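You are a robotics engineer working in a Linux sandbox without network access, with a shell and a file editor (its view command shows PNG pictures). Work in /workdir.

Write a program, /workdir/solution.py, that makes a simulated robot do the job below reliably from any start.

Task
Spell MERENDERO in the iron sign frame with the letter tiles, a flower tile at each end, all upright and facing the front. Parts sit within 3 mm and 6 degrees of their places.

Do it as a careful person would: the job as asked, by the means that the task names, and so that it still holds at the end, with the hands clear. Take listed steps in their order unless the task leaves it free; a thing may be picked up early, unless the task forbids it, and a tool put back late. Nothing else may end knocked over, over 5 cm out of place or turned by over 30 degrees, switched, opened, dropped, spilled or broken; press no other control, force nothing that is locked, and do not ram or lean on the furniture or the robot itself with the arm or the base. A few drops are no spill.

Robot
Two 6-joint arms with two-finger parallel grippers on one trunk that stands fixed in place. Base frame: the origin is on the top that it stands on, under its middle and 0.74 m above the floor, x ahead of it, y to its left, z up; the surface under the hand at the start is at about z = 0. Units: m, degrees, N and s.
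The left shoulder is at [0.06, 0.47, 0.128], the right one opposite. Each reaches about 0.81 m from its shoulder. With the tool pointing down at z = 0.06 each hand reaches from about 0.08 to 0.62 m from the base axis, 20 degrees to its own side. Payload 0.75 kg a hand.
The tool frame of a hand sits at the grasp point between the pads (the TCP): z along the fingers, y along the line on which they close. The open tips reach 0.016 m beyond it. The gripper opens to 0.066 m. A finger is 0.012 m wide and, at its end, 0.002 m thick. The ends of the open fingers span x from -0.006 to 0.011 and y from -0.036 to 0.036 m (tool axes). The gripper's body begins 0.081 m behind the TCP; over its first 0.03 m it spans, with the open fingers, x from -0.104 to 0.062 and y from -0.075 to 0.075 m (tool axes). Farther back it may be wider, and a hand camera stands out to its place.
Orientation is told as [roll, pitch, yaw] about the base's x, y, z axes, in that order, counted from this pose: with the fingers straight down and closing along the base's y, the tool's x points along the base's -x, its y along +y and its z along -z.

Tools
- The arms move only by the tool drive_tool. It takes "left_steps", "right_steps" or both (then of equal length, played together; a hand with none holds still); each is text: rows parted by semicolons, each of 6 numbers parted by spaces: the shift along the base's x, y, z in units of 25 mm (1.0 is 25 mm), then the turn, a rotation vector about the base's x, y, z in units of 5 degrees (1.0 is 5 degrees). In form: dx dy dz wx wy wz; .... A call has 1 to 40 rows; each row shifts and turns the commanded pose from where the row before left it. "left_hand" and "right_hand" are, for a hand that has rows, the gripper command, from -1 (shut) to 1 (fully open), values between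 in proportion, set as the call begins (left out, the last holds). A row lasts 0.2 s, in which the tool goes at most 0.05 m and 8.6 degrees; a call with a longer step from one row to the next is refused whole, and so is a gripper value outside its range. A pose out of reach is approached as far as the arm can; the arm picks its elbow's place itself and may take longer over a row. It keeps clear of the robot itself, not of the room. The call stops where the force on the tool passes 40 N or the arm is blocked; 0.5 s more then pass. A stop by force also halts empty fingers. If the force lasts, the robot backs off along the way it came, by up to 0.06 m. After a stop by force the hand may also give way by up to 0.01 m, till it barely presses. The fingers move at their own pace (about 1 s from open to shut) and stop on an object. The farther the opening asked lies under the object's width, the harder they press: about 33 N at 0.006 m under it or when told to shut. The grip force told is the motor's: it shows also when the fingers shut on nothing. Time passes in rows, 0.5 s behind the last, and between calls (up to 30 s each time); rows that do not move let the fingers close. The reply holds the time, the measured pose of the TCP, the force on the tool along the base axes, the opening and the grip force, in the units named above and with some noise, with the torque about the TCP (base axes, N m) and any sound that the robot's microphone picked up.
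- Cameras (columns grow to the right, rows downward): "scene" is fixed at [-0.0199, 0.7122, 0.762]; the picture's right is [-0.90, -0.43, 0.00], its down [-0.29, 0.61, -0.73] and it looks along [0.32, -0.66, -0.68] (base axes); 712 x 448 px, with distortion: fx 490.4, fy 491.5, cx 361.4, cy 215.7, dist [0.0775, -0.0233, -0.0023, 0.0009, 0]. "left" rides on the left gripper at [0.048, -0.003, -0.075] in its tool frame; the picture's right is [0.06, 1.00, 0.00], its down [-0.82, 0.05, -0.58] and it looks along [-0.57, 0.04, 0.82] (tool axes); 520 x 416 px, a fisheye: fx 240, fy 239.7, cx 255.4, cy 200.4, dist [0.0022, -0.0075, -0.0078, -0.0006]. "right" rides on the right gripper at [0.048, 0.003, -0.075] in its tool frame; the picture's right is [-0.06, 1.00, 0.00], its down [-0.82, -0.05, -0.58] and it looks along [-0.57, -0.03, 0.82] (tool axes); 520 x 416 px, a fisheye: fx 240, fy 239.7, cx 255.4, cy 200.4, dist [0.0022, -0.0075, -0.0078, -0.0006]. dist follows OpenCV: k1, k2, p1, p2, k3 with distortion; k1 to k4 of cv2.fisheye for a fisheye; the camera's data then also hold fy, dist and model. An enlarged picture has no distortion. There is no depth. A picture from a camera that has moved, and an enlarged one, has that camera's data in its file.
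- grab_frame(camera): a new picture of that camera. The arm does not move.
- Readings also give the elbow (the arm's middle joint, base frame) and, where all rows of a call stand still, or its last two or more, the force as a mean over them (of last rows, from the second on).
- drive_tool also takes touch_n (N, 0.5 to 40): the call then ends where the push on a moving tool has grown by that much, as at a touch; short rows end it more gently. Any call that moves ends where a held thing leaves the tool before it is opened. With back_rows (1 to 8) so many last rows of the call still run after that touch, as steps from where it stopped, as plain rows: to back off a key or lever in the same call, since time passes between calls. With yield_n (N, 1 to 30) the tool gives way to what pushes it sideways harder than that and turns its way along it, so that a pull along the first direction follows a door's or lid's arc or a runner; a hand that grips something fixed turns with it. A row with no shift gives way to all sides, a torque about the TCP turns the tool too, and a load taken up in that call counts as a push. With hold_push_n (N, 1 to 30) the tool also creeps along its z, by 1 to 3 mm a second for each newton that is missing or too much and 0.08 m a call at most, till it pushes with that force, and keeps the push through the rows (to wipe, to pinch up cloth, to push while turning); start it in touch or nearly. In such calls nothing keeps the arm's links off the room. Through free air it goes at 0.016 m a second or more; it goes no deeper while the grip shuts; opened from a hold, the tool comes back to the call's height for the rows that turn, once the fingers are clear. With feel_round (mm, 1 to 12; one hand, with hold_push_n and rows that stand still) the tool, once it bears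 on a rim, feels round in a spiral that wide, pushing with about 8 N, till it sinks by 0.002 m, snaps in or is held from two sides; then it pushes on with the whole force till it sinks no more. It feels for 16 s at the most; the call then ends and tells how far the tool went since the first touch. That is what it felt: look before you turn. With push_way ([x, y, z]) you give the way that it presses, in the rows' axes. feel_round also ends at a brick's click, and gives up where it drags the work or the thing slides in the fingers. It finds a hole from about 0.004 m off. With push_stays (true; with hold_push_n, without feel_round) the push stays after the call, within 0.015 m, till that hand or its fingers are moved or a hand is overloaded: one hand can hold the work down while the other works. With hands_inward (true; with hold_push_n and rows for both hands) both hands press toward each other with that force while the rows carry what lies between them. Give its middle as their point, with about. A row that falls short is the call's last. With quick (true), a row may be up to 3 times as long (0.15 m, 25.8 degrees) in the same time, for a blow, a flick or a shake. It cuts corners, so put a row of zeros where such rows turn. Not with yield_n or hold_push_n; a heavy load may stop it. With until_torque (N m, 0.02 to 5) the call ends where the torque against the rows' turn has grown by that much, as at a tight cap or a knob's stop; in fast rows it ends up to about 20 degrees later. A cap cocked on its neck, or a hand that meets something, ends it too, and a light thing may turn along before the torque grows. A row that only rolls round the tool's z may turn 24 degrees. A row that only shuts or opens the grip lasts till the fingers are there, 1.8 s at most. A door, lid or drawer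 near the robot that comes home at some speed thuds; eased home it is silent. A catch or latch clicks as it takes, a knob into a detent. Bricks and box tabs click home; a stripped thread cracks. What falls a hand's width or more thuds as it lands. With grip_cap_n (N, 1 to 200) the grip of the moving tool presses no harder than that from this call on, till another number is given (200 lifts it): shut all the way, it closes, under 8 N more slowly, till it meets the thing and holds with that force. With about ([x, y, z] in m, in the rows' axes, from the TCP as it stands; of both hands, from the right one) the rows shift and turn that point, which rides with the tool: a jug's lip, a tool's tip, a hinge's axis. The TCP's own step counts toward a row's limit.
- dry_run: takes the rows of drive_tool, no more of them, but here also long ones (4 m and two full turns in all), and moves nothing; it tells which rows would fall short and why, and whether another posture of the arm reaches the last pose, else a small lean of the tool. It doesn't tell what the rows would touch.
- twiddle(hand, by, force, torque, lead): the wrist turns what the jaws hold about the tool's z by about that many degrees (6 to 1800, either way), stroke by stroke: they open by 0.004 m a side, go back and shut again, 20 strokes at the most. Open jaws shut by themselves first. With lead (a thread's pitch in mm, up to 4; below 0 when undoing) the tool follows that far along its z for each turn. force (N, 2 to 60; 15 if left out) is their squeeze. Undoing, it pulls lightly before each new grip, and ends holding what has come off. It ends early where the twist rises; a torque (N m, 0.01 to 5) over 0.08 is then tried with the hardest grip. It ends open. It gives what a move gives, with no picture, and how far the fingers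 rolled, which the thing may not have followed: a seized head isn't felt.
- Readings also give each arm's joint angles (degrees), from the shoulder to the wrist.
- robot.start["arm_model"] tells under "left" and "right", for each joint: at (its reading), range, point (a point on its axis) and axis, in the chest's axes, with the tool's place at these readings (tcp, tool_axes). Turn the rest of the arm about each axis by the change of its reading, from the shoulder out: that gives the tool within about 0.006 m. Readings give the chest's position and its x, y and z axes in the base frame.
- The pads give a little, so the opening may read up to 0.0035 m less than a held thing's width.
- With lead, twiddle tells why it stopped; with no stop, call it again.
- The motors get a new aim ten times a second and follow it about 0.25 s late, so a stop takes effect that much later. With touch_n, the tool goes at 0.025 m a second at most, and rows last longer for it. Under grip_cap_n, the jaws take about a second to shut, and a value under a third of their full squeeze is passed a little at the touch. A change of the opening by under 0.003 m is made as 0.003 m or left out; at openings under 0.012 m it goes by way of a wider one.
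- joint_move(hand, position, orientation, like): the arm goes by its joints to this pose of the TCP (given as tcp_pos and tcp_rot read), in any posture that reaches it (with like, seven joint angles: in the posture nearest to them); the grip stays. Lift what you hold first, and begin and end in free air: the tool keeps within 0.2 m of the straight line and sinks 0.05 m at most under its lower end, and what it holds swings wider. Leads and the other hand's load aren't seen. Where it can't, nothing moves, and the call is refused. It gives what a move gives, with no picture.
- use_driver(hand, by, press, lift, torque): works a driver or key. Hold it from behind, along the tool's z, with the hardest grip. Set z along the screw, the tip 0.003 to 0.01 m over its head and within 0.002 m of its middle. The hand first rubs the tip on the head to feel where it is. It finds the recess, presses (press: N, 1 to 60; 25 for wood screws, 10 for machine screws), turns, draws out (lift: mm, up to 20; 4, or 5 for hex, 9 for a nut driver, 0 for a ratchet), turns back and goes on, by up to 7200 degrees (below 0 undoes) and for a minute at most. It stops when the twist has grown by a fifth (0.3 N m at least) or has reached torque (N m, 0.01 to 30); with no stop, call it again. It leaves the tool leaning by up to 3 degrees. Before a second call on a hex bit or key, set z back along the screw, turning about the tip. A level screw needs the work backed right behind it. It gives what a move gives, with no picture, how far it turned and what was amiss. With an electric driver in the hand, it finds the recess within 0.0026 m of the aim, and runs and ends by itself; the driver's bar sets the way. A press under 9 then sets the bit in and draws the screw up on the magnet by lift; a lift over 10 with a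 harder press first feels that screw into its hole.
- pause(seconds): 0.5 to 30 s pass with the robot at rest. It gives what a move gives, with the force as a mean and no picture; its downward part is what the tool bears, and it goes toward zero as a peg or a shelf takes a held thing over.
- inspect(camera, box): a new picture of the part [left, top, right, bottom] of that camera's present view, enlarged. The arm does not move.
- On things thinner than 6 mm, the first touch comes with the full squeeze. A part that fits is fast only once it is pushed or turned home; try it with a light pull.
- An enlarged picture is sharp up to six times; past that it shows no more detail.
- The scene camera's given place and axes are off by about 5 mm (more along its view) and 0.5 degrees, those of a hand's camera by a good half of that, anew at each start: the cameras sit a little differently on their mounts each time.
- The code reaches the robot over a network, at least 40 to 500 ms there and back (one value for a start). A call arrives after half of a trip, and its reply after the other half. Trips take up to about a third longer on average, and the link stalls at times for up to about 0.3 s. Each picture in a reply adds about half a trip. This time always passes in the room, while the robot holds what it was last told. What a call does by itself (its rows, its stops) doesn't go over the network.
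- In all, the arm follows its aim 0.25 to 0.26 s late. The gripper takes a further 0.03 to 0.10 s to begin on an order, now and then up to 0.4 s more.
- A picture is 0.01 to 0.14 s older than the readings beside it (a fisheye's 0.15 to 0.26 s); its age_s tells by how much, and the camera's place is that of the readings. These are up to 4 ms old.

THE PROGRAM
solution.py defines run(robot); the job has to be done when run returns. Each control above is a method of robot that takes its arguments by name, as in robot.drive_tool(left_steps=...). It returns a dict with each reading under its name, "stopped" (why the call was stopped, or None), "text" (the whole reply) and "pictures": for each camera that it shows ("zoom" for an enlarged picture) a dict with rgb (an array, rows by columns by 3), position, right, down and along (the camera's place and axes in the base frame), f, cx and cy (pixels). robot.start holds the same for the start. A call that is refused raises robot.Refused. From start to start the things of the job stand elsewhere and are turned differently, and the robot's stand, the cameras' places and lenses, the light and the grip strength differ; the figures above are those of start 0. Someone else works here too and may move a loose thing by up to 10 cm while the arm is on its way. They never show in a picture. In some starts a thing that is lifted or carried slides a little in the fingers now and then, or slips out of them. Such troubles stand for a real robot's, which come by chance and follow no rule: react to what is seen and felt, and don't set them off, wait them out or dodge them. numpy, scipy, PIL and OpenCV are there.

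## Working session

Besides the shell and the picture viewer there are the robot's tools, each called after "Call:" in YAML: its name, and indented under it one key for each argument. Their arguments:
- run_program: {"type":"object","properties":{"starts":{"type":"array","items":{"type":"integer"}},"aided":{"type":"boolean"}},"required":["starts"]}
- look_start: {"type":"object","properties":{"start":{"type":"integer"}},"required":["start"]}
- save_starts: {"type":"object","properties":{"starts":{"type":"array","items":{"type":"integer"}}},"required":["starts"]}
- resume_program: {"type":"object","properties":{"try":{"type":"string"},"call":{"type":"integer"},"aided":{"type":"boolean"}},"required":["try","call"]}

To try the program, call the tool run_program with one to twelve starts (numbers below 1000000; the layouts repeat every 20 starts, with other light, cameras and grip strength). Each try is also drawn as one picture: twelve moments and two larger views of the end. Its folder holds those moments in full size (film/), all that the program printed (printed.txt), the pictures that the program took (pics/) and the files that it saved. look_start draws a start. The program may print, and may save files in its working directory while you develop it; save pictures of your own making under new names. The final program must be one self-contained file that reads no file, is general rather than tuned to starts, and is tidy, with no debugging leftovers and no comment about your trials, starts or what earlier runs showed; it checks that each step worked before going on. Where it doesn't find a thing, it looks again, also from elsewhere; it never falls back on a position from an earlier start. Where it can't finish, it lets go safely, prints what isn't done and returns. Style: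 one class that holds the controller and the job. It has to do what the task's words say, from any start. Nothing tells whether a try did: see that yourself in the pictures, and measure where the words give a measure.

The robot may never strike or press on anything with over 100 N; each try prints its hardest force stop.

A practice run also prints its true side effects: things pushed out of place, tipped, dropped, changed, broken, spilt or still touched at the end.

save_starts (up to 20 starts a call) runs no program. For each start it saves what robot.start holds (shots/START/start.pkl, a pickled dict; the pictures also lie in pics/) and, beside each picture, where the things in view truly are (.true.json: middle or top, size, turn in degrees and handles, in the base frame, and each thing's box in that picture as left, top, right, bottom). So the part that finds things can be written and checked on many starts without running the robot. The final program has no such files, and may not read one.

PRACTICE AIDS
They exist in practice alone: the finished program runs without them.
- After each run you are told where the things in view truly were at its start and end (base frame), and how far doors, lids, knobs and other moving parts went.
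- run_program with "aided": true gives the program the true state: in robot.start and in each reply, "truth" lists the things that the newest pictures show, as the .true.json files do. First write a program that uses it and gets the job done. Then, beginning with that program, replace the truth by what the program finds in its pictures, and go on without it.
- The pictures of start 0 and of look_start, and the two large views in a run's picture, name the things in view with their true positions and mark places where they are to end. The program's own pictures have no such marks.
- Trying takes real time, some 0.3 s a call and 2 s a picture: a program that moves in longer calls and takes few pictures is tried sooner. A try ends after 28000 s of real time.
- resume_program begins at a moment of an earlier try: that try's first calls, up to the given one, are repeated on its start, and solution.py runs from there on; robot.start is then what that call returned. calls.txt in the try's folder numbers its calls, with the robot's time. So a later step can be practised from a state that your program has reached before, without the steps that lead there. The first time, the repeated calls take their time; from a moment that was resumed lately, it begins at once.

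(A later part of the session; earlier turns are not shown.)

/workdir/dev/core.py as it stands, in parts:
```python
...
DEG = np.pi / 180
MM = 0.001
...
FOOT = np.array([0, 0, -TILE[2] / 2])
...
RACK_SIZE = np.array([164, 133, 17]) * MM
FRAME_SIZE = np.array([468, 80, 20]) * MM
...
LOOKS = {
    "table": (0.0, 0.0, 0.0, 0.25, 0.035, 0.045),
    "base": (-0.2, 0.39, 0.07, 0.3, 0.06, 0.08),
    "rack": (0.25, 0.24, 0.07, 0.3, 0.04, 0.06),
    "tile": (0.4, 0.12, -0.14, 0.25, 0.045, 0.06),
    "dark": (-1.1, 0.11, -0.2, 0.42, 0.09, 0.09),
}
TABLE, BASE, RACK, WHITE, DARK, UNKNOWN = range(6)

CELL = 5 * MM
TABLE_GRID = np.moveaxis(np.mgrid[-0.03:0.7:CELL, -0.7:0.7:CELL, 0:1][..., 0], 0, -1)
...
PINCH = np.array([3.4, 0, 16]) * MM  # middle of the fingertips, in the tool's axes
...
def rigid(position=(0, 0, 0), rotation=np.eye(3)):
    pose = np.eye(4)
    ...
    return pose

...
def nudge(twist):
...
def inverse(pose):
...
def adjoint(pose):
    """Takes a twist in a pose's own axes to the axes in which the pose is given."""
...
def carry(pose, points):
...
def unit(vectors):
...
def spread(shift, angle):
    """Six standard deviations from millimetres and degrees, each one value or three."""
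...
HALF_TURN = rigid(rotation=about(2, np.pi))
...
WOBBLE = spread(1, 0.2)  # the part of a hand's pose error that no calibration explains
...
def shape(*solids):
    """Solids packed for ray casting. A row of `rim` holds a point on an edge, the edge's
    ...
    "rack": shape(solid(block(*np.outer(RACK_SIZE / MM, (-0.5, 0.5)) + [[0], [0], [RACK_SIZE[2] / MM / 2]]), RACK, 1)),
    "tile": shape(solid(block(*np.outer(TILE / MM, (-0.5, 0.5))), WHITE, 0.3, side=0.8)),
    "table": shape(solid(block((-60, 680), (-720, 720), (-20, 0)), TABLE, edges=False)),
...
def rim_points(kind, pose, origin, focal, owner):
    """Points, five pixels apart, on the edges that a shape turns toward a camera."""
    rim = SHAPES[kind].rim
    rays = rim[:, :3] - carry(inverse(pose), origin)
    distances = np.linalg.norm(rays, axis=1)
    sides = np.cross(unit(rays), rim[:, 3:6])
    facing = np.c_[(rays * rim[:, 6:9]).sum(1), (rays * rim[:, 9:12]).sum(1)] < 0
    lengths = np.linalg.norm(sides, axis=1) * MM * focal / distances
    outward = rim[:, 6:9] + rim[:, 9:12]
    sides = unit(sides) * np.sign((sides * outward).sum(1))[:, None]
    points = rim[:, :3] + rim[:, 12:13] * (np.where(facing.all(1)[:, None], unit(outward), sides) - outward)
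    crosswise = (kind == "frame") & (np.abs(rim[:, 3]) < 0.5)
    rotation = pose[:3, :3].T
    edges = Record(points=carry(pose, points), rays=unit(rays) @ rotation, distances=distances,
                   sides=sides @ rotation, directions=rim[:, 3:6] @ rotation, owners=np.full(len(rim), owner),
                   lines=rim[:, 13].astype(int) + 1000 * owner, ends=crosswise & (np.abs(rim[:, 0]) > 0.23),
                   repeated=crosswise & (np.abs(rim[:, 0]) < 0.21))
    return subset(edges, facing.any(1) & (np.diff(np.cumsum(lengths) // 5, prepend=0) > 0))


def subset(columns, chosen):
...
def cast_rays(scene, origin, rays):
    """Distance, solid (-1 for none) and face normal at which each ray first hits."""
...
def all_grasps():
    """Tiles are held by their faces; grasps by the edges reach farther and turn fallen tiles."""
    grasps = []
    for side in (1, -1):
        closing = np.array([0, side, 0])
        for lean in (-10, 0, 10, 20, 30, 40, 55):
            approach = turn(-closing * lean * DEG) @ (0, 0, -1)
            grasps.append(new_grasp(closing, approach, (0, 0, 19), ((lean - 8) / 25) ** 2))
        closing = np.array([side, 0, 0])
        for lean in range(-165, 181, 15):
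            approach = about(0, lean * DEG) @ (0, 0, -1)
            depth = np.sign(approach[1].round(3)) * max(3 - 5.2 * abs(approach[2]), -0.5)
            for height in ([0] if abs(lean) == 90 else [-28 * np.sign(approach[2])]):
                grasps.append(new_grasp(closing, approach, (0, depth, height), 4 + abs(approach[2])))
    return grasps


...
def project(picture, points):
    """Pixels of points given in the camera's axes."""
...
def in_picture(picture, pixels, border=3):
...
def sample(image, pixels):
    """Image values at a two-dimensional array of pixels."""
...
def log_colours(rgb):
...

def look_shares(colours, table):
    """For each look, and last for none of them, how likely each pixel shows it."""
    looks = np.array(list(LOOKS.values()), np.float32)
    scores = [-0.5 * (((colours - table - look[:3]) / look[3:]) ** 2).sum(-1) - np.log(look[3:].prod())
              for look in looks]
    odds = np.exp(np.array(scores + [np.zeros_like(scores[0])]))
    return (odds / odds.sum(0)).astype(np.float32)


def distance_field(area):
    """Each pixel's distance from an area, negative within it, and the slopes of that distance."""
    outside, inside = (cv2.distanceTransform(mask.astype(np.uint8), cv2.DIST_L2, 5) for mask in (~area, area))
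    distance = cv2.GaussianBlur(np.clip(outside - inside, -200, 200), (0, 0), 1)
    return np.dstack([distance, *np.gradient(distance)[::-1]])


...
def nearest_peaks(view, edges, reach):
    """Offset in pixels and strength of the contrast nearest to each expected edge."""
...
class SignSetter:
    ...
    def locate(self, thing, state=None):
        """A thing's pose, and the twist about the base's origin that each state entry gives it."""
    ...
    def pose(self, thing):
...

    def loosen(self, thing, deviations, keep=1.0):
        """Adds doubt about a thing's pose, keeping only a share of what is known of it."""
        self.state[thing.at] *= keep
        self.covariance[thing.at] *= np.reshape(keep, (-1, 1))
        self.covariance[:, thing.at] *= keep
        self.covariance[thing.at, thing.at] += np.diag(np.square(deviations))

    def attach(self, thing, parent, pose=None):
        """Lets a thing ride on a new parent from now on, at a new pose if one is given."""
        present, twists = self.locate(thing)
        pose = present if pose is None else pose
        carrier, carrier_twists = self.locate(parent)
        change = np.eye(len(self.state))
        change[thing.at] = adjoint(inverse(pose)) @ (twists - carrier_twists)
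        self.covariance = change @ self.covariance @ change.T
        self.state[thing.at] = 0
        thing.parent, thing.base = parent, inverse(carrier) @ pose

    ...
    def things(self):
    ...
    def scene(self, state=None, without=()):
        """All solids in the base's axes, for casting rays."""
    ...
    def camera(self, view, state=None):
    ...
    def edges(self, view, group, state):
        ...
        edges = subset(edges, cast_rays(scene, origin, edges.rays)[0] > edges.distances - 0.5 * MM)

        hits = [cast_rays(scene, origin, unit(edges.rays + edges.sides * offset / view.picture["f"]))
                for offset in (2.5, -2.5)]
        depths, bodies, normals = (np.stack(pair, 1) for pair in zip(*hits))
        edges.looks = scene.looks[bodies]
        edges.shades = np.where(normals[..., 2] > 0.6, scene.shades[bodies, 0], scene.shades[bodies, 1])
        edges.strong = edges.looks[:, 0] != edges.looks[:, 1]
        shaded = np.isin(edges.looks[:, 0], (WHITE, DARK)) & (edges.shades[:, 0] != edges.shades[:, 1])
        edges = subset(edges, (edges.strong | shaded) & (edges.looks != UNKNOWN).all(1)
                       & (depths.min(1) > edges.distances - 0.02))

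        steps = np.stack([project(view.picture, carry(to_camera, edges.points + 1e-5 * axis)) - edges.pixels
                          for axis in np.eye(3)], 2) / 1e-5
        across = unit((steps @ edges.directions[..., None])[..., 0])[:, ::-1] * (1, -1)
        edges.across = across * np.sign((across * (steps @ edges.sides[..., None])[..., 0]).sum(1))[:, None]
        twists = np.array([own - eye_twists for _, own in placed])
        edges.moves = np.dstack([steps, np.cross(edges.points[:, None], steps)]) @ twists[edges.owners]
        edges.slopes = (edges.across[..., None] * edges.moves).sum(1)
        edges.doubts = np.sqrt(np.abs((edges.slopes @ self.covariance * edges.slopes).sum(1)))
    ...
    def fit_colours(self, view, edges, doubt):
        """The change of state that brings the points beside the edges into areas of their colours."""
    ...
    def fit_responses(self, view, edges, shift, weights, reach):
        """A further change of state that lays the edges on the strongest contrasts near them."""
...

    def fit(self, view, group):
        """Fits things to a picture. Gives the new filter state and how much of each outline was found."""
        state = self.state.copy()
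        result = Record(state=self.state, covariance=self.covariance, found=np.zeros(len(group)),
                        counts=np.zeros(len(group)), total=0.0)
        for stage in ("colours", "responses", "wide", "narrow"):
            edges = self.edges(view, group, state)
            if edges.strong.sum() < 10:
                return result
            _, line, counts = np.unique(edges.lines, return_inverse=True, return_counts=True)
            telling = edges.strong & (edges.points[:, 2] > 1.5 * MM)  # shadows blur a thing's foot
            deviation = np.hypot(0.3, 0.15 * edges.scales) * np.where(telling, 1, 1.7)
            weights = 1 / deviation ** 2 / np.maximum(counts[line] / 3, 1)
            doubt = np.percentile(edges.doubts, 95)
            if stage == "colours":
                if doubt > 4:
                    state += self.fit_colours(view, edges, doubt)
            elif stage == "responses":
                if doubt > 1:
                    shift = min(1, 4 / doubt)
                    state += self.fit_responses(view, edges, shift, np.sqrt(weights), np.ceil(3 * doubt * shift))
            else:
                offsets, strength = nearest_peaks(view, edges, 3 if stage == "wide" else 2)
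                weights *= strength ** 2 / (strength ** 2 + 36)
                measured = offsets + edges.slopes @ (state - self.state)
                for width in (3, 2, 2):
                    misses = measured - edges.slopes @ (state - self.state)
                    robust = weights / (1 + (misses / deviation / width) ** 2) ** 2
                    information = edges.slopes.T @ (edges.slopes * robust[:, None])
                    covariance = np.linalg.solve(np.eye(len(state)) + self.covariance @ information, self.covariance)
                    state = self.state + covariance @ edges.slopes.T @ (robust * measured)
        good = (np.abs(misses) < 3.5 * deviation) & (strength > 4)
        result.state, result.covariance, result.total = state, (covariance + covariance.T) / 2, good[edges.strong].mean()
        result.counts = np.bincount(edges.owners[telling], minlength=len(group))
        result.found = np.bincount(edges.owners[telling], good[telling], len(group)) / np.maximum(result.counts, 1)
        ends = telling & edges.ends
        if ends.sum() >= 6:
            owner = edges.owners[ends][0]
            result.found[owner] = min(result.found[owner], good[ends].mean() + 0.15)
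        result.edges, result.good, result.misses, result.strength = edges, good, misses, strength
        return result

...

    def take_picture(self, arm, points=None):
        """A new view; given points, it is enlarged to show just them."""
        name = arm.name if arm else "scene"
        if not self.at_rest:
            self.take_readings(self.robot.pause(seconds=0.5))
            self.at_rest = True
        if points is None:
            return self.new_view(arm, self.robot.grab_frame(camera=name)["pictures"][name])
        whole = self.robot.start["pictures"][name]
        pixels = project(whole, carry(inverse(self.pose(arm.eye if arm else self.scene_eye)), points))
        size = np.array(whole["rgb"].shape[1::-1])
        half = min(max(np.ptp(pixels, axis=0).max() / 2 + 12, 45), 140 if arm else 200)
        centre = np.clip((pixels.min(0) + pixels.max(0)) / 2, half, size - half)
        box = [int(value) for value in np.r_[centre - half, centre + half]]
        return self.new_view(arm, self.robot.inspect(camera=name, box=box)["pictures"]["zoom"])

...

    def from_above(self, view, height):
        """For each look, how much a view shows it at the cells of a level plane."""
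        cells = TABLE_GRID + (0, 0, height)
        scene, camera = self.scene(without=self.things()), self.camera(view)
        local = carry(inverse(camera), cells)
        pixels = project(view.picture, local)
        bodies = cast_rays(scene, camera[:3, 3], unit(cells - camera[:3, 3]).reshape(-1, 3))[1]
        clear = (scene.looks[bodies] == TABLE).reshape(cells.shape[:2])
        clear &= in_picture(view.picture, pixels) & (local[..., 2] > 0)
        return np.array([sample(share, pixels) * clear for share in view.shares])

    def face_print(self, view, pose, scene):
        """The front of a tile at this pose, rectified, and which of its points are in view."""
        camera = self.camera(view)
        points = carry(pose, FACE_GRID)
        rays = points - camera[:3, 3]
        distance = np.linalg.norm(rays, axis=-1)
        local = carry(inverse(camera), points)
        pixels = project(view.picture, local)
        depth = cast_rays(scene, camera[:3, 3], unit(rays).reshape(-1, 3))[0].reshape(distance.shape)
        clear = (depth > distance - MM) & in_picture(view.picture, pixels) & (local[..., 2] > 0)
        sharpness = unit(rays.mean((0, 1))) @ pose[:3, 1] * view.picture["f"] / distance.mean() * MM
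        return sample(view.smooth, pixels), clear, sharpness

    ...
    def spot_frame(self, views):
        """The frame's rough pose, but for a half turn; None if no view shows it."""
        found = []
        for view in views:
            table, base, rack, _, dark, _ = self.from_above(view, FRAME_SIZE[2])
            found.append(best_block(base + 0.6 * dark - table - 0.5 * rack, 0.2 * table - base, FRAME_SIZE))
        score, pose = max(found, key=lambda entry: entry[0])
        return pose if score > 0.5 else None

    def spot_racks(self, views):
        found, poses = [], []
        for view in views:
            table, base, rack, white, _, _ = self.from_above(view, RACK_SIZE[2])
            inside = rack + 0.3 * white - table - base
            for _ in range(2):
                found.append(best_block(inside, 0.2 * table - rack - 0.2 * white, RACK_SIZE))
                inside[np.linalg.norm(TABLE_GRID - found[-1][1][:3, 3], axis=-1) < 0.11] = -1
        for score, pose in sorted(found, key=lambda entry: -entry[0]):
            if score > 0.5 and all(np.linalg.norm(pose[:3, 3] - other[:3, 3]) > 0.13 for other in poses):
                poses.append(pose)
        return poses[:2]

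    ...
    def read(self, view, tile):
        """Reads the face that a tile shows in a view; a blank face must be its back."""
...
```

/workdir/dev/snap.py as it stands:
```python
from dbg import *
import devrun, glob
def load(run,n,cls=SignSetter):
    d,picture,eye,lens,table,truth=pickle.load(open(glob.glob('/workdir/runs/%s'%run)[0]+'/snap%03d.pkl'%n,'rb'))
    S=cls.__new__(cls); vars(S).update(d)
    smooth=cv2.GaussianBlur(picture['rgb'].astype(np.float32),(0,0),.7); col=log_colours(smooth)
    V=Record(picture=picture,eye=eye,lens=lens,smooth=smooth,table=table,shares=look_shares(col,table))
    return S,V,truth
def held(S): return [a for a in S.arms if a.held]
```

View /workdir/pics/a.png

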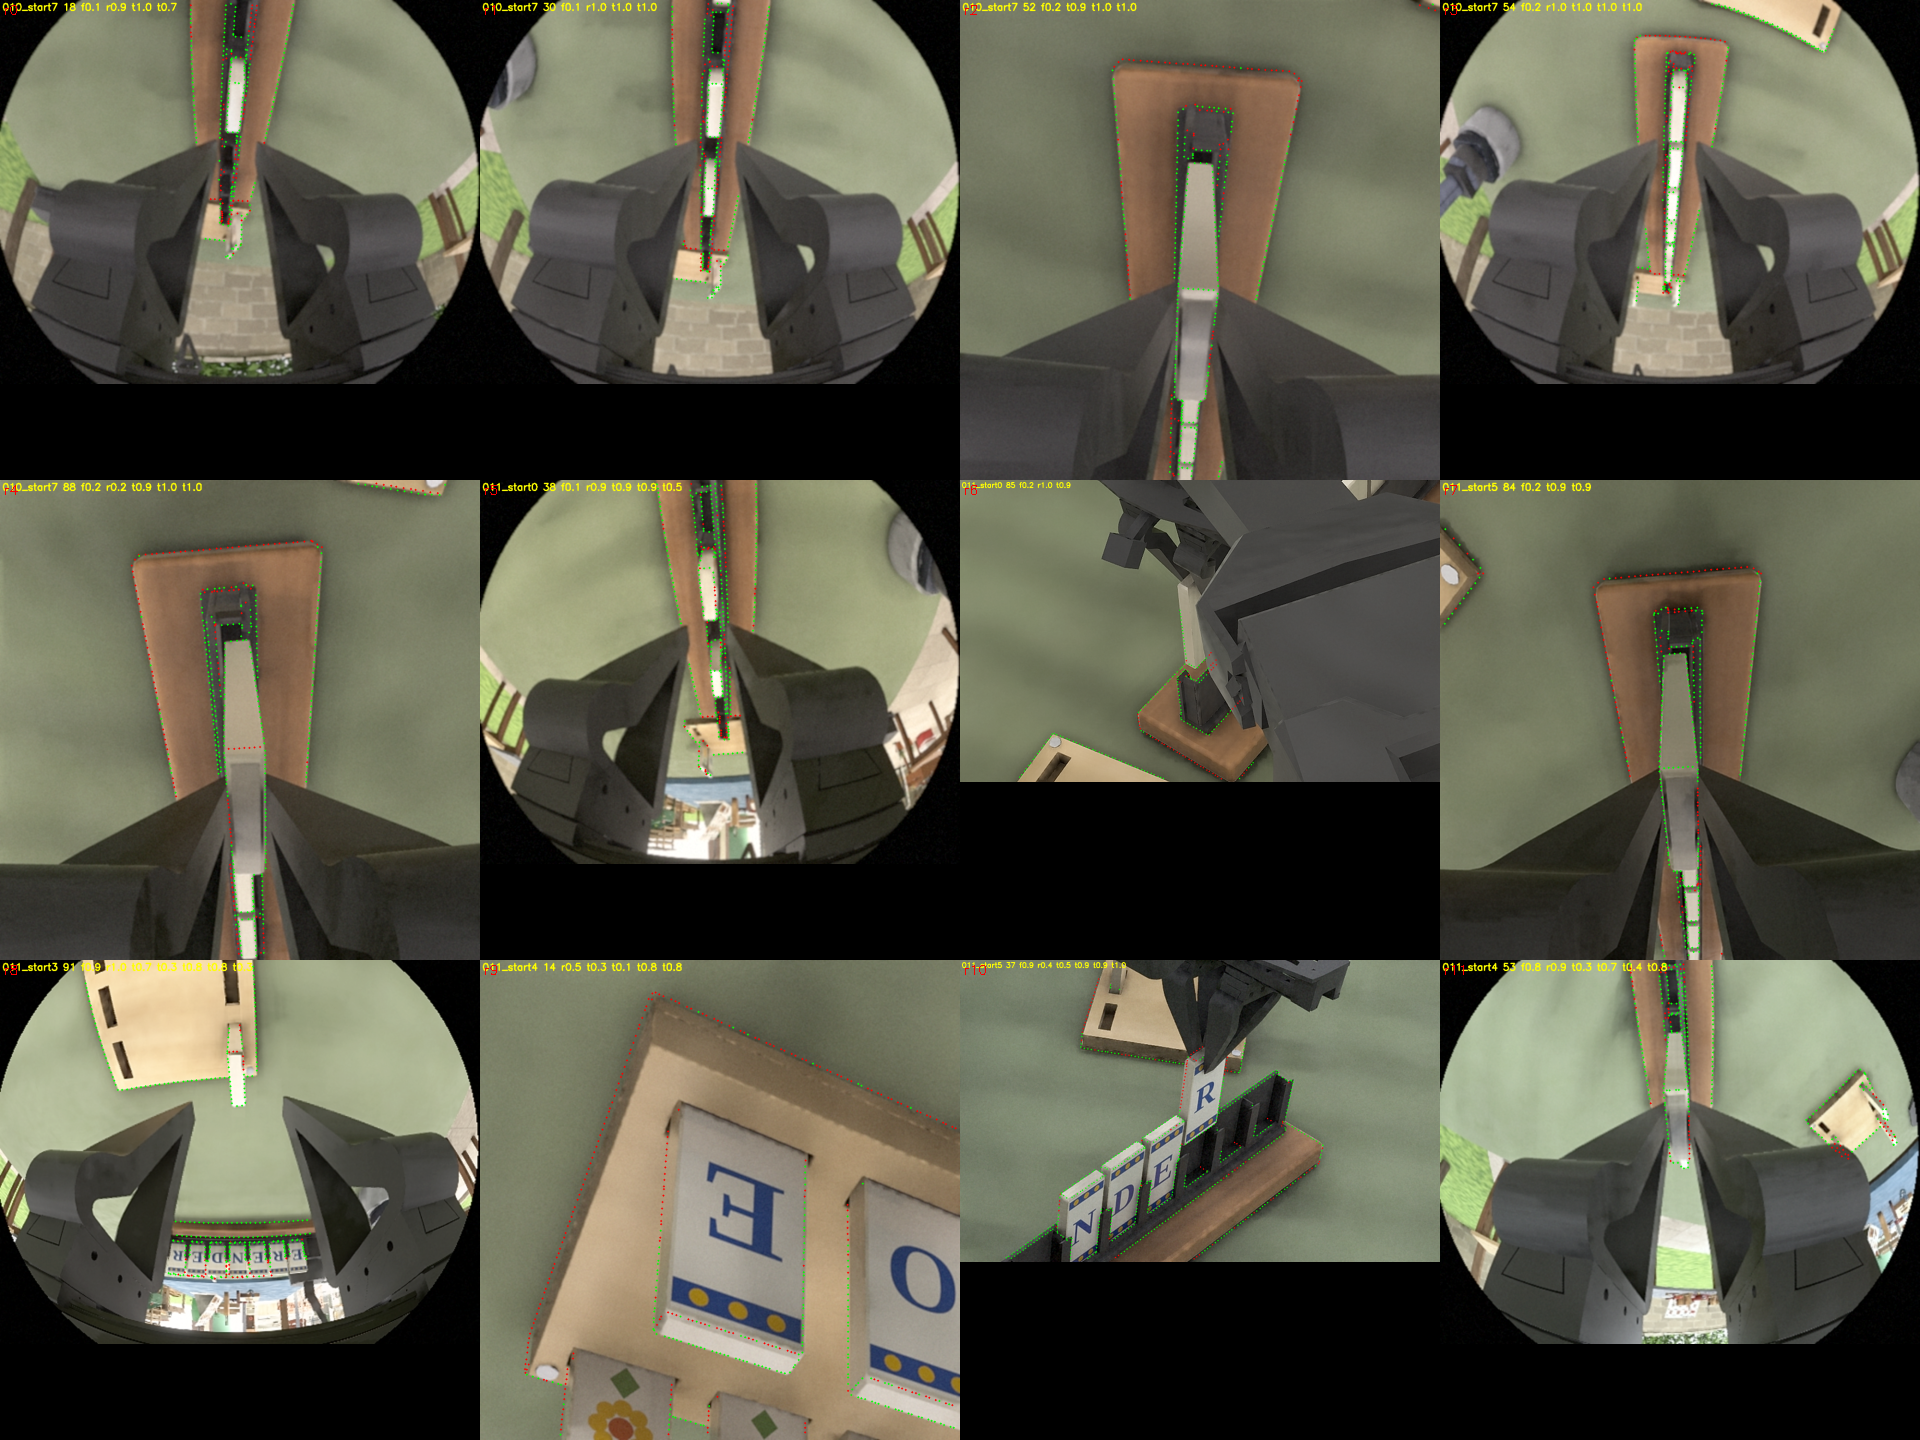

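```bash
cd /workdir/dev; head -8 ../runs/011_start4/notes.txt; python3 redo.py 4 011_start4:{5,6,7,8,9,10,11,12,13,14,15,16}
```

```text
c13 margin 137.0 
plan 4.5s
c37 MOVE * 10 left [33] False 
c50 load (True, None) True True 0.0067 true-est(frame axes) [-4.03  0.3  -1.1 ] tilt 1
c52 down [-0.49 -0.52  1.17] [-0.14  0.36 -0.21] 
c56 stood True true-est(frame axes) [-3.3   1.18  0.5 ] tilt 0
plan 0.1s
c56 MOVE * 10 right [4] True 
```

View /workdir/pics/a.png

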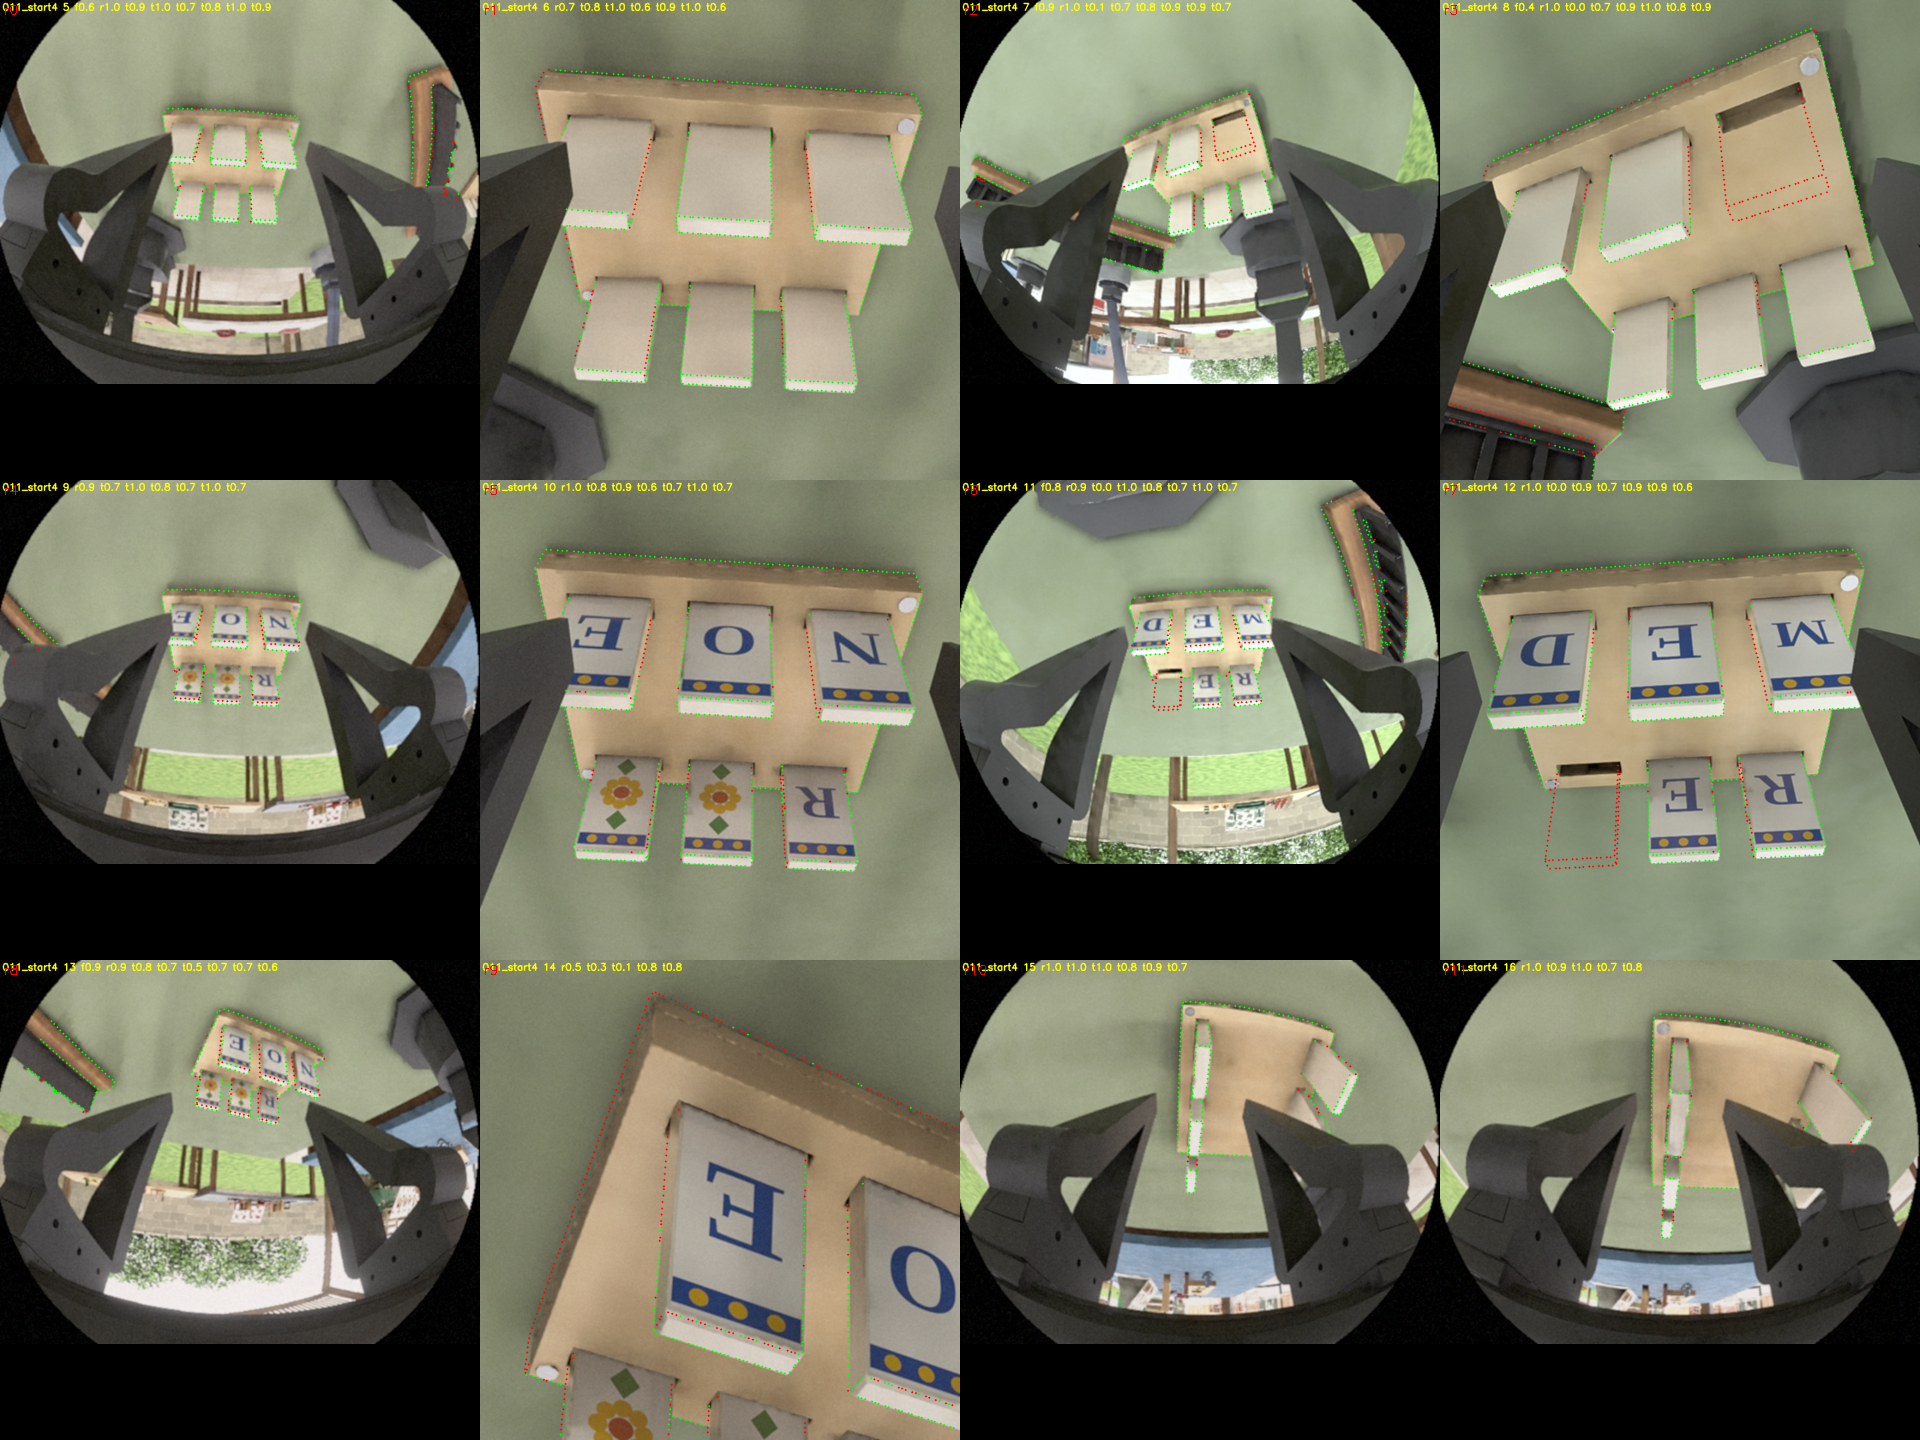

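```bash
cd /workdir/dev; cat > t18.py <<'E'
from snap import *
rows=[]
for d in sorted(glob.glob('/workdir/runs/01[01]*')):
    for n in range(5,15):
        S,V,T=load(d.split('/')[-1],n)
        if V.picture.get('model')=='fisheye': continue
        sc=S.scene(); cam=S.camera(V)
        for t in S.tiles:
            P=S.pose(t)
            if carry(inverse(P),cam[:3,3])[1]>0: P=P@HALF_TURN
            pts=carry(P,np.array([[(x,-4,31.5) for x in (-5,5)]])*MM); px=project(V.picture,carry(inverse(cam),pts))
            if in_picture(V.picture,px).all():
                c=log_colours(sample(V.smooth,px))[0]-V.table
                if c[:,2].max()<-.35: rows+=list(c)
rows=np.array(rows); print(len(rows)); print(np.percentile(rows,[2,16,50,84,98],axis=0))
E
python3 t18.py; grep -n "def \|^class " core.py | sed -n 40,130p | awk -F'[ (]+' '{printf "%s%s ", $1,$3}'
```

```text
166
[[-0.9  -0.39 -0.92]
 [-0.72 -0.32 -0.85]
 [-0.6  -0.23 -0.78]
 [-0.46  0.03 -0.7 ]
 [-0.41  0.06 -0.66]]
434:defpicture, 442:defimage, 448:defrgb): 453:deflogs): 458:defcolours, 465:defcolours, 474:defarea): 481:defview, 498:defview, 509:defscore, 520:definside, 560:defface): 566:classException): 570:class 573:__init__ 588:new_states 593:new_thing 597:new_arm 610:locate 626:pose 629:loosen 636:attach 647:take_readings 662:things 665:robot_parts 674:scene 693:new_view 703:camera 706:edges 740:main_modes 747:fit_colours 770:fit_responses 778:score 784:fit 826:observe 844:take_picture 860:look 863:from_above 874:face_print 889:joints_for 896:within_reach 902:strain 913:follow 930:drive 940:learn_friction 952:grip 955:straight 960:settle 969:cruising 976:travel 983:fly 994:get_in_step 1006:park 1010:boxes 1020:viewpoints 1039:overview 1053:agreement 1058:best_turn 1069:spot_frame 1078:spot_racks 1091:find_racks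 1105:find_frame 1128:read 1143:relabel 1146:read_tiles 1163:view_tiles 1174:letters 1184:hold_cost 1197:holds 1201:slot_holds 1212:free_spots 1224:plan 1249:present_grasp 1253:schedule 1276:pick 1298:carrying 1302:doubt_load 1307:check_load 1318:let_go 1325:put_down 1342:insert 1346:goal 1349:offset 1380:note 1385:survey 1391:set_tiles 1406:run 
```

```bash
cd /workdir/dev; cp core.py core_bak3.py; cat > ed.py <<'E'
class Ed:
    def __init__(s,path='/workdir/dev/core.py'): s.path=path; s.s=open(path).read()
    def rep(s,a,b):
        assert s.s.count(a)==1,(a,s.s.count(a)); s.s=s.s.replace(a,b)
    def between(s,a,b,new):
        assert s.s.count(a)==1,(a,s.s.count(a))
        i=s.s.index(a); j=s.s.index(b,i+1) if b else len(s.s); s.s=s.s[:i]+new+s.s[j:]
    def save(s): open(s.path,'w').write(s.s)
E
cat > edit2.py <<'E'
from ed import Ed
e=Ed()
e.rep('''TABLE, BASE, RACK, WHITE, DARK, UNKNOWN = range(6)
''','''BLUE_PRINT = (-0.6, -0.18, -0.75, 0.25, 0.15, 0.14)
TABLE, BASE, RACK, WHITE, DARK, UNKNOWN = range(6)
''')
e.between("def look_shares(","def distance_field",'''def look_shares(colours, table):
    """For each look, and last for none of them, how likely each pixel shows it."""
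    *odds, blue = [np.exp(-0.5 * (((colours - table - look[:3]) / look[3:]) ** 2).sum(-1)) / look[3:].prod()
                   for look in np.float32([*LOOKS.values(), BLUE_PRINT])]
    odds[WHITE] += blue
    odds = np.array(odds + [np.ones_like(blue)], np.float32)
    return odds / odds.sum(0)


''')
e.rep("WHITE, 0.3, side=0.8)),","WHITE, 1.1, side=0.8)),")
e.rep('''    crosswise = (kind == "frame") & (np.abs(rim[:, 3]) < 0.5)
''','''    crosswise = (kind == "frame") & (np.abs(rim[:, 3]) < 0.5)
    narrow = (kind == "tile") & (np.abs(rim[:, 4]) > 0.5)
''')
e.rep('''ends=crosswise & (np.abs(rim[:, 0]) > 0.23),
                   repeated=crosswise & (np.abs(rim[:, 0]) < 0.21))
    return subset(edges, facing.any(1) & (np.diff(np.cumsum(lengths) // 5, prepend=0) > 0))''','''narrow=narrow,
                   ends=crosswise & (np.abs(rim[:, 0]) > 0.23), repeated=crosswise & (np.abs(rim[:, 0]) < 0.21))
    steps = np.where(narrow, 2, 1) * lengths
    return subset(edges, facing.any(1) & (np.diff(np.cumsum(steps) // 5, prepend=0) > 0))''')
e.rep('"""Points, five pixels apart, on the edges that a shape turns toward a camera."""','''"""Points, some pixels apart, on the edges that a shape turns toward a camera."""''')
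e.rep('''        shaded = np.isin(edges.looks[:, 0], (WHITE, DARK)) & (edges.shades[:, 0] != edges.shades[:, 1])
        edges = subset(edges, (edges.strong | shaded) & (edges.looks != UNKNOWN).all(1)
                       & (depths.min(1) > edges.distances - 0.02))
''','''        edges.shades[~edges.strong & edges.narrow] = 1  # glazed faces may be lighter or darker
        shaded = (edges.looks[:, 0] == DARK) & (edges.shades[:, 0] != edges.shades[:, 1])
        edges = subset(edges, (edges.strong | shaded | edges.narrow) & (edges.looks != UNKNOWN).all(1)
                       & (depths.min(1) > edges.distances - 0.02))
        for owner, (thing, (pose, _)) in enumerate(zip(group, placed)):
            if thing.kind == "tile" and thing.parent is not None and thing.parent.kind == "hand":
                closing = self.locate(thing.parent, state)[0][:3, 1]
                edges.ends |= (edges.owners == owner) & (np.abs(edges.directions @ closing) > 0.7)
''')
e.between("    def loosen(","    def attach(",'''    def loosen(self, thing, deviations, keep=1.0, pivot=(0, 0, 0)):
        """Adds doubt about a thing's pose, keeping only a share of what is known of it."""
        self.state[thing.at] *= keep
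        self.covariance[thing.at] *= np.reshape(keep, (-1, 1))
        self.covariance[:, thing.at] *= keep
        root = adjoint(rigid(pivot)) * deviations
        self.covariance[thing.at, thing.at] += root @ root.T

''')
e.between("    def fit(self","    def take_picture(",'''    def fit(self, view, group):
        """Fits things to a picture. Gives the new filter state and how much of each outline was found."""
        state = self.state.copy()
        result = Record(state=self.state, covariance=self.covariance, found=np.zeros(len(group)),
                        counts=np.zeros(len(group)), ends=np.ones(len(group)), total=0.0)
        for stage in ("colours", "responses", "wide", "narrow"):
            edges = self.edges(view, group, state)
            if edges.strong.sum() < 10:
                return result
            _, line, counts = np.unique(edges.lines, return_inverse=True, return_counts=True)
            telling = edges.strong & (edges.points[:, 2] > 1.5 * MM)  # shadows blur a thing's foot
            deviation = np.hypot(0.3, 0.15 * edges.scales) * np.where(telling, 1, np.where(edges.narrow, 3, 1.7))
            weights = 1 / deviation ** 2 / np.maximum(counts[line] / 3, 1)
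            doubt = max(np.percentile(edges.doubts, 95), 0.7 * edges.doubts[edges.ends].max(initial=0))
            if stage == "colours":
                if doubt > 4:
                    state += self.fit_colours(view, edges, doubt)
            elif stage == "responses":
                if doubt > 1:
                    shift = min(1, 4 / doubt)
                    state += self.fit_responses(view, edges, shift, np.sqrt(weights), np.ceil(3 * doubt * shift))
            else:
                reach = np.round(np.clip(np.median(edges.scales), 2, 4) * (1.5 if stage == "wide" else 1))
                offsets, strength = nearest_peaks(view, edges, reach)
                weights *= strength ** 2 / (strength ** 2 + 36)
                measured = offsets + edges.slopes @ (state - self.state)
                for width in (4, 2.5, 2):
                    misses = measured - edges.slopes @ (state - self.state)
                    robust = weights / (1 + (misses / deviation / width) ** 2) ** 2
                    information = edges.slopes.T @ (edges.slopes * robust[:, None])
                    covariance = np.linalg.solve(np.eye(len(state)) + self.covariance @ information, self.covariance)
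                    state = self.state + covariance @ edges.slopes.T @ (robust * measured)
        good = (np.abs(misses) < np.maximum(1.7, edges.scales)) & (strength > 4.5)
        result.state, result.covariance, result.total = state, (covariance + covariance.T) / 2, good[edges.strong].mean()
        result.counts = np.bincount(edges.owners[telling], minlength=len(group))
        result.found = np.bincount(edges.owners[telling], good[telling], len(group)) / np.maximum(result.counts, 1)
        for line in np.unique(edges.lines[telling & edges.ends]):
            points = telling & (edges.lines == line)
            if points.sum() >= 3:
                owner = edges.owners[points][0]
                result.ends[owner] = min(result.ends[owner], good[points].mean())
        result.edges, result.good, result.misses, result.strength = edges, good, misses, strength
        return result

    def observe(self, view):
        """Takes in a picture. Each thing's `seen` then tells if it was there, or None if out of view."""
        group = self.things()
        result = self.fit(view, group)
        if result.counts.any() and result.total < 0.7:
            self.loosen(view.eye.parent or view.eye, 3 * WOBBLE)
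            result = max(result, self.fit(view, group), key=lambda entry: entry.total)
        for thing, found, count, ends in zip(group, result.found, result.counts, result.ends):
            thing.seen, thing.ends_seen = (bool(found > 0.5) if count >= 10 else None), ends > 0.45
        agreeing = [thing for thing in group if thing.seen is not False]
        if any(thing.seen for thing in group):
            if len(agreeing) < len(group):
                result = self.fit(view, agreeing)
            self.state, self.covariance = result.state, result.covariance
        return view

''')
e.rep("half = min(max(np.ptp(pixels, axis=0).max() / 2 + 12, 45), 140 if arm else 200)",
      "half = np.clip(np.ptp(pixels, axis=0).max() / 2 + 12, *((75, 140) if arm else (55, 200)))")
e.between("    def from_above(","    def face_print(",'''    def from_above(self, view, height, without=()):
        """For each look, how much a view shows it at the cells of a level plane, where nothing known is in the way."""
        cells = TABLE_GRID + (0, 0, height)
        scene, camera = self.scene(without=without), self.camera(view)
        local = carry(inverse(camera), cells)
        pixels = project(view.picture, local)
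        bodies = cast_rays(scene, camera[:3, 3], unit(cells - camera[:3, 3]).reshape(-1, 3))[1]
        clear = ~np.isin(scene.looks[bodies], (WHITE, UNKNOWN)).reshape(cells.shape[:2])
        clear &= in_picture(view.picture, pixels) & (local[..., 2] > 0)
        return np.array([sample(share, pixels) * clear for share in view.shares])

''')
e.rep("self.from_above(view, FRAME_SIZE[2])","self.from_above(view, FRAME_SIZE[2], self.things())")
e.rep("self.from_above(view, RACK_SIZE[2])","self.from_above(view, RACK_SIZE[2], self.things())")
e.rep("for lean in (-10, 0, 10, 20, 30, 40, 55):","for lean in (-10, 0, 10, 20, 30, 40, 55, 65):")
e.save()
E
python3 edit2.py; cat > t19.py <<'E'
# in-hand refit test: disturb the held tile's estimate and see if the fit brings it back
from snap import *
import copy
rng=np.random.default_rng(0)
for run in ('010_start7','011_start2','011_start5'):
  cnt=0
  for n in range(12,60):
    try: S,V,T=load(run,n)
    except FileNotFoundError: break
    if not held(S) or V.picture.get('model')=='fisheye' or V.eye is S.scene_eye: continue
    a=held(S)[0]; t=a.held; cnt+=1
    if cnt>4: break
    pivot=carry(inverse(S.pose(t))@S.pose(a.tool),PINCH)
    s0,c0,b0=S.state.copy(),S.covariance.copy(),t.base.copy(); out=[]
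    ts=[x for x in T if 'tile' in x['name']]; tt=min(ts,key=lambda x:np.linalg.norm(x['centre']-S.pose(t)[:3,3]))
    for k in range(4):
        S.state,S.covariance=s0.copy(),c0.copy()
        d=np.array([3*MM,0,3*MM,0,7*DEG,0])*rng.normal(size=6)*(k>0)
        t.base=b0@rigid(pivot)@nudge(d)@rigid(-pivot)
        r=S.fit(V,S.things()); i=[j for j,x in enumerate(S.things()) if x is t][0]; first=r.found[i],r.ends[i]
        S.loosen(t,spread((4,0,4),(0,9,0)),pivot=pivot); S.observe(V)
        D=inverse(S.pose(S.frame))@S.pose(t)
        if k==0: ref=D
        out.append('%.1f/%.1f>%s%d foot %s tilt %.1f'%(*first,t.seen,t.ends_seen,(carry(D,FOOT)-carry(ref,FOOT))/MM,np.degrees(np.arcsin(D[0,2]))))
    print(run,n,'true tilt',tt['tilt'],'dz %.1f'%((tt['centre'][2]-(S.pose(S.frame)@ref)[2,3])/MM)); print('    '+'\n    '.join(out))
E
python3 t19.py
```

```text
010_start7 16 true tilt 1 dz -3.1
    0.9/1.0>True1 foot [0. 0. 0.] tilt -3.2
    0.6/0.3>True1 foot [ 0.36 -0.12 -1.73] tilt -0.6
    0.8/0.0>True0 foot [ 1.94  0.   -3.98] tilt -5.7
    0.7/0.3>True1 foot [ 0.02 -0.02 -0.2 ] tilt -3.2
010_start7 22 true tilt 2 dz -0.5
    0.7/1.0>True1 foot [0. 0. 0.] tilt 0.5
    0.6/1.0>True1 foot [-0.01  0.17 -0.68] tilt -1.7
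    0.6/0.0>True1 foot [-0.1   0.17 -1.38] tilt -2.8
    0.5/0.1>True1 foot [ 1.35 -0.17  4.08] tilt 6.0
010_start7 28 true tilt 1 dz -0.8
    0.9/0.7>True1 foot [0. 0. 0.] tilt -0.3
    0.8/0.0>True0 foot [ 1.32 -0.   -2.98] tilt -3.7
    0.8/0.3>True1 foot [-0.19  0.07  1.17] tilt -1.6
    0.6/0.6>True0 foot [-0.5   0.07  1.34] tilt 1.0
010_start7 34 true tilt 1 dz -2.6
    0.9/1.0>True1 foot [0. 0. 0.] tilt -1.5
    0.9/1.0>True1 foot [ 0.15 -0.    0.14] tilt -1.6
    0.7/0.0>True1 foot [7.19 0.14 0.58] tilt -9.5
    0.8/1.0>True1 foot [-0.35 -0.   -0.15] tilt -1.4
011_start2 16 true tilt 2 dz -2.1
    0.8/1.0>True1 foot [0. 0. 0.] tilt 0.8
    0.7/1.0>True1 foot [ 3.06 -0.11  3.08] tilt -1.7
    0.6/1.0>True1 foot [-0.01 -0.05 -1.49] tilt -4.5
    0.8/1.0>True1 foot [-0.04 -0.    0.25] tilt 1.5
011_start2 22 true tilt 2 dz -1.8
    0.9/1.0>True1 foot [0. 0. 0.] tilt -1.2
    0.9/1.0>True1 foot [ 2.03  0.03 -0.88] tilt -7.1
    0.7/0.0>True1 foot [ 0.02 -0.05 -0.08] tilt -0.9
    0.9/1.0>True1 foot [ 0.98  0.05 -0.22] tilt -4.4
011_start2 28 true tilt 3 dz -2.2
    0.9/1.0>True1 foot [0. 0. 0.] tilt 0.2
    0.9/1.0>True1 foot [ 0.97 -0.02 -1.42] tilt -2.2
    1.0/1.0>True1 foot [ 0.43  0.   -0.7 ] tilt -1.2
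    0.9/1.0>True1 foot [-3.35 -0.12  5.44] tilt 1.8
011_start2 34 true tilt 1 dz -2.7
    0.6/1.0>True1 foot [0. 0. 0.] tilt 1.8
    0.4/0.0>True1 foot [-0.48 -0.01 -2.62] tilt -0.9
    0.5/0.0>True1 foot [0.08 0.1  0.22] tilt 2.0
    0.4/0.0>True1 foot [-0.51 -0.03 -2.69] tilt -0.8
011_start5 16 true tilt 2 dz -3.9
    0.7/0.0>True1 foot [0. 0. 0.] tilt 3.6
    0.7/0.0>True1 foot [-0.1   0.02 -1.07] tilt 3.0
    0.8/0.6>True1 foot [0.13 0.02 0.32] tilt 3.6
    0.8/1.0>True1 foot [-0.04  0.03  0.29] tilt 3.5
011_start5 22 true tilt 1 dz -1.9
    0.9/1.0>True1 foot [0. 0. 0.] tilt -0.6
    0.9/0.0>True1 foot [-4.58 -0.04  0.74] tilt 3.8
    0.8/0.0>True1 foot [ 0.01 -0.01  0.08] tilt -0.6
    0.8/0.9>True0 foot [14.09  0.31 -3.88] tilt -18.7
011_start5 28 true tilt 1 dz -1.3
    0.9/0.7>True1 foot [0. 0. 0.] tilt 0.4
    0.9/0.7>True0 foot [-0.73 -0.02 -1.91] tilt 2.2
    0.8/0.9>True1 foot [ 0.06 -0.03  0.1 ] tilt 0.5
    0.8/0.1>True1 foot [-0.33  0.07 -1.84] tilt -1.6
011_start5 30 true tilt 1 dz -1.6
    0.9/1.0>True1 foot [0. 0. 0.] tilt 0.1
    0.6/0.9>True1 foot [-1.34 -0.23 -3.55] tilt 4.0
    0.7/1.0>True1 foot [ -3.47  -0.11 -10.67] tilt 5.8
    0.7/0.9>True1 foot [ -4.07  -0.17 -12.96] tilt 5.8
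```

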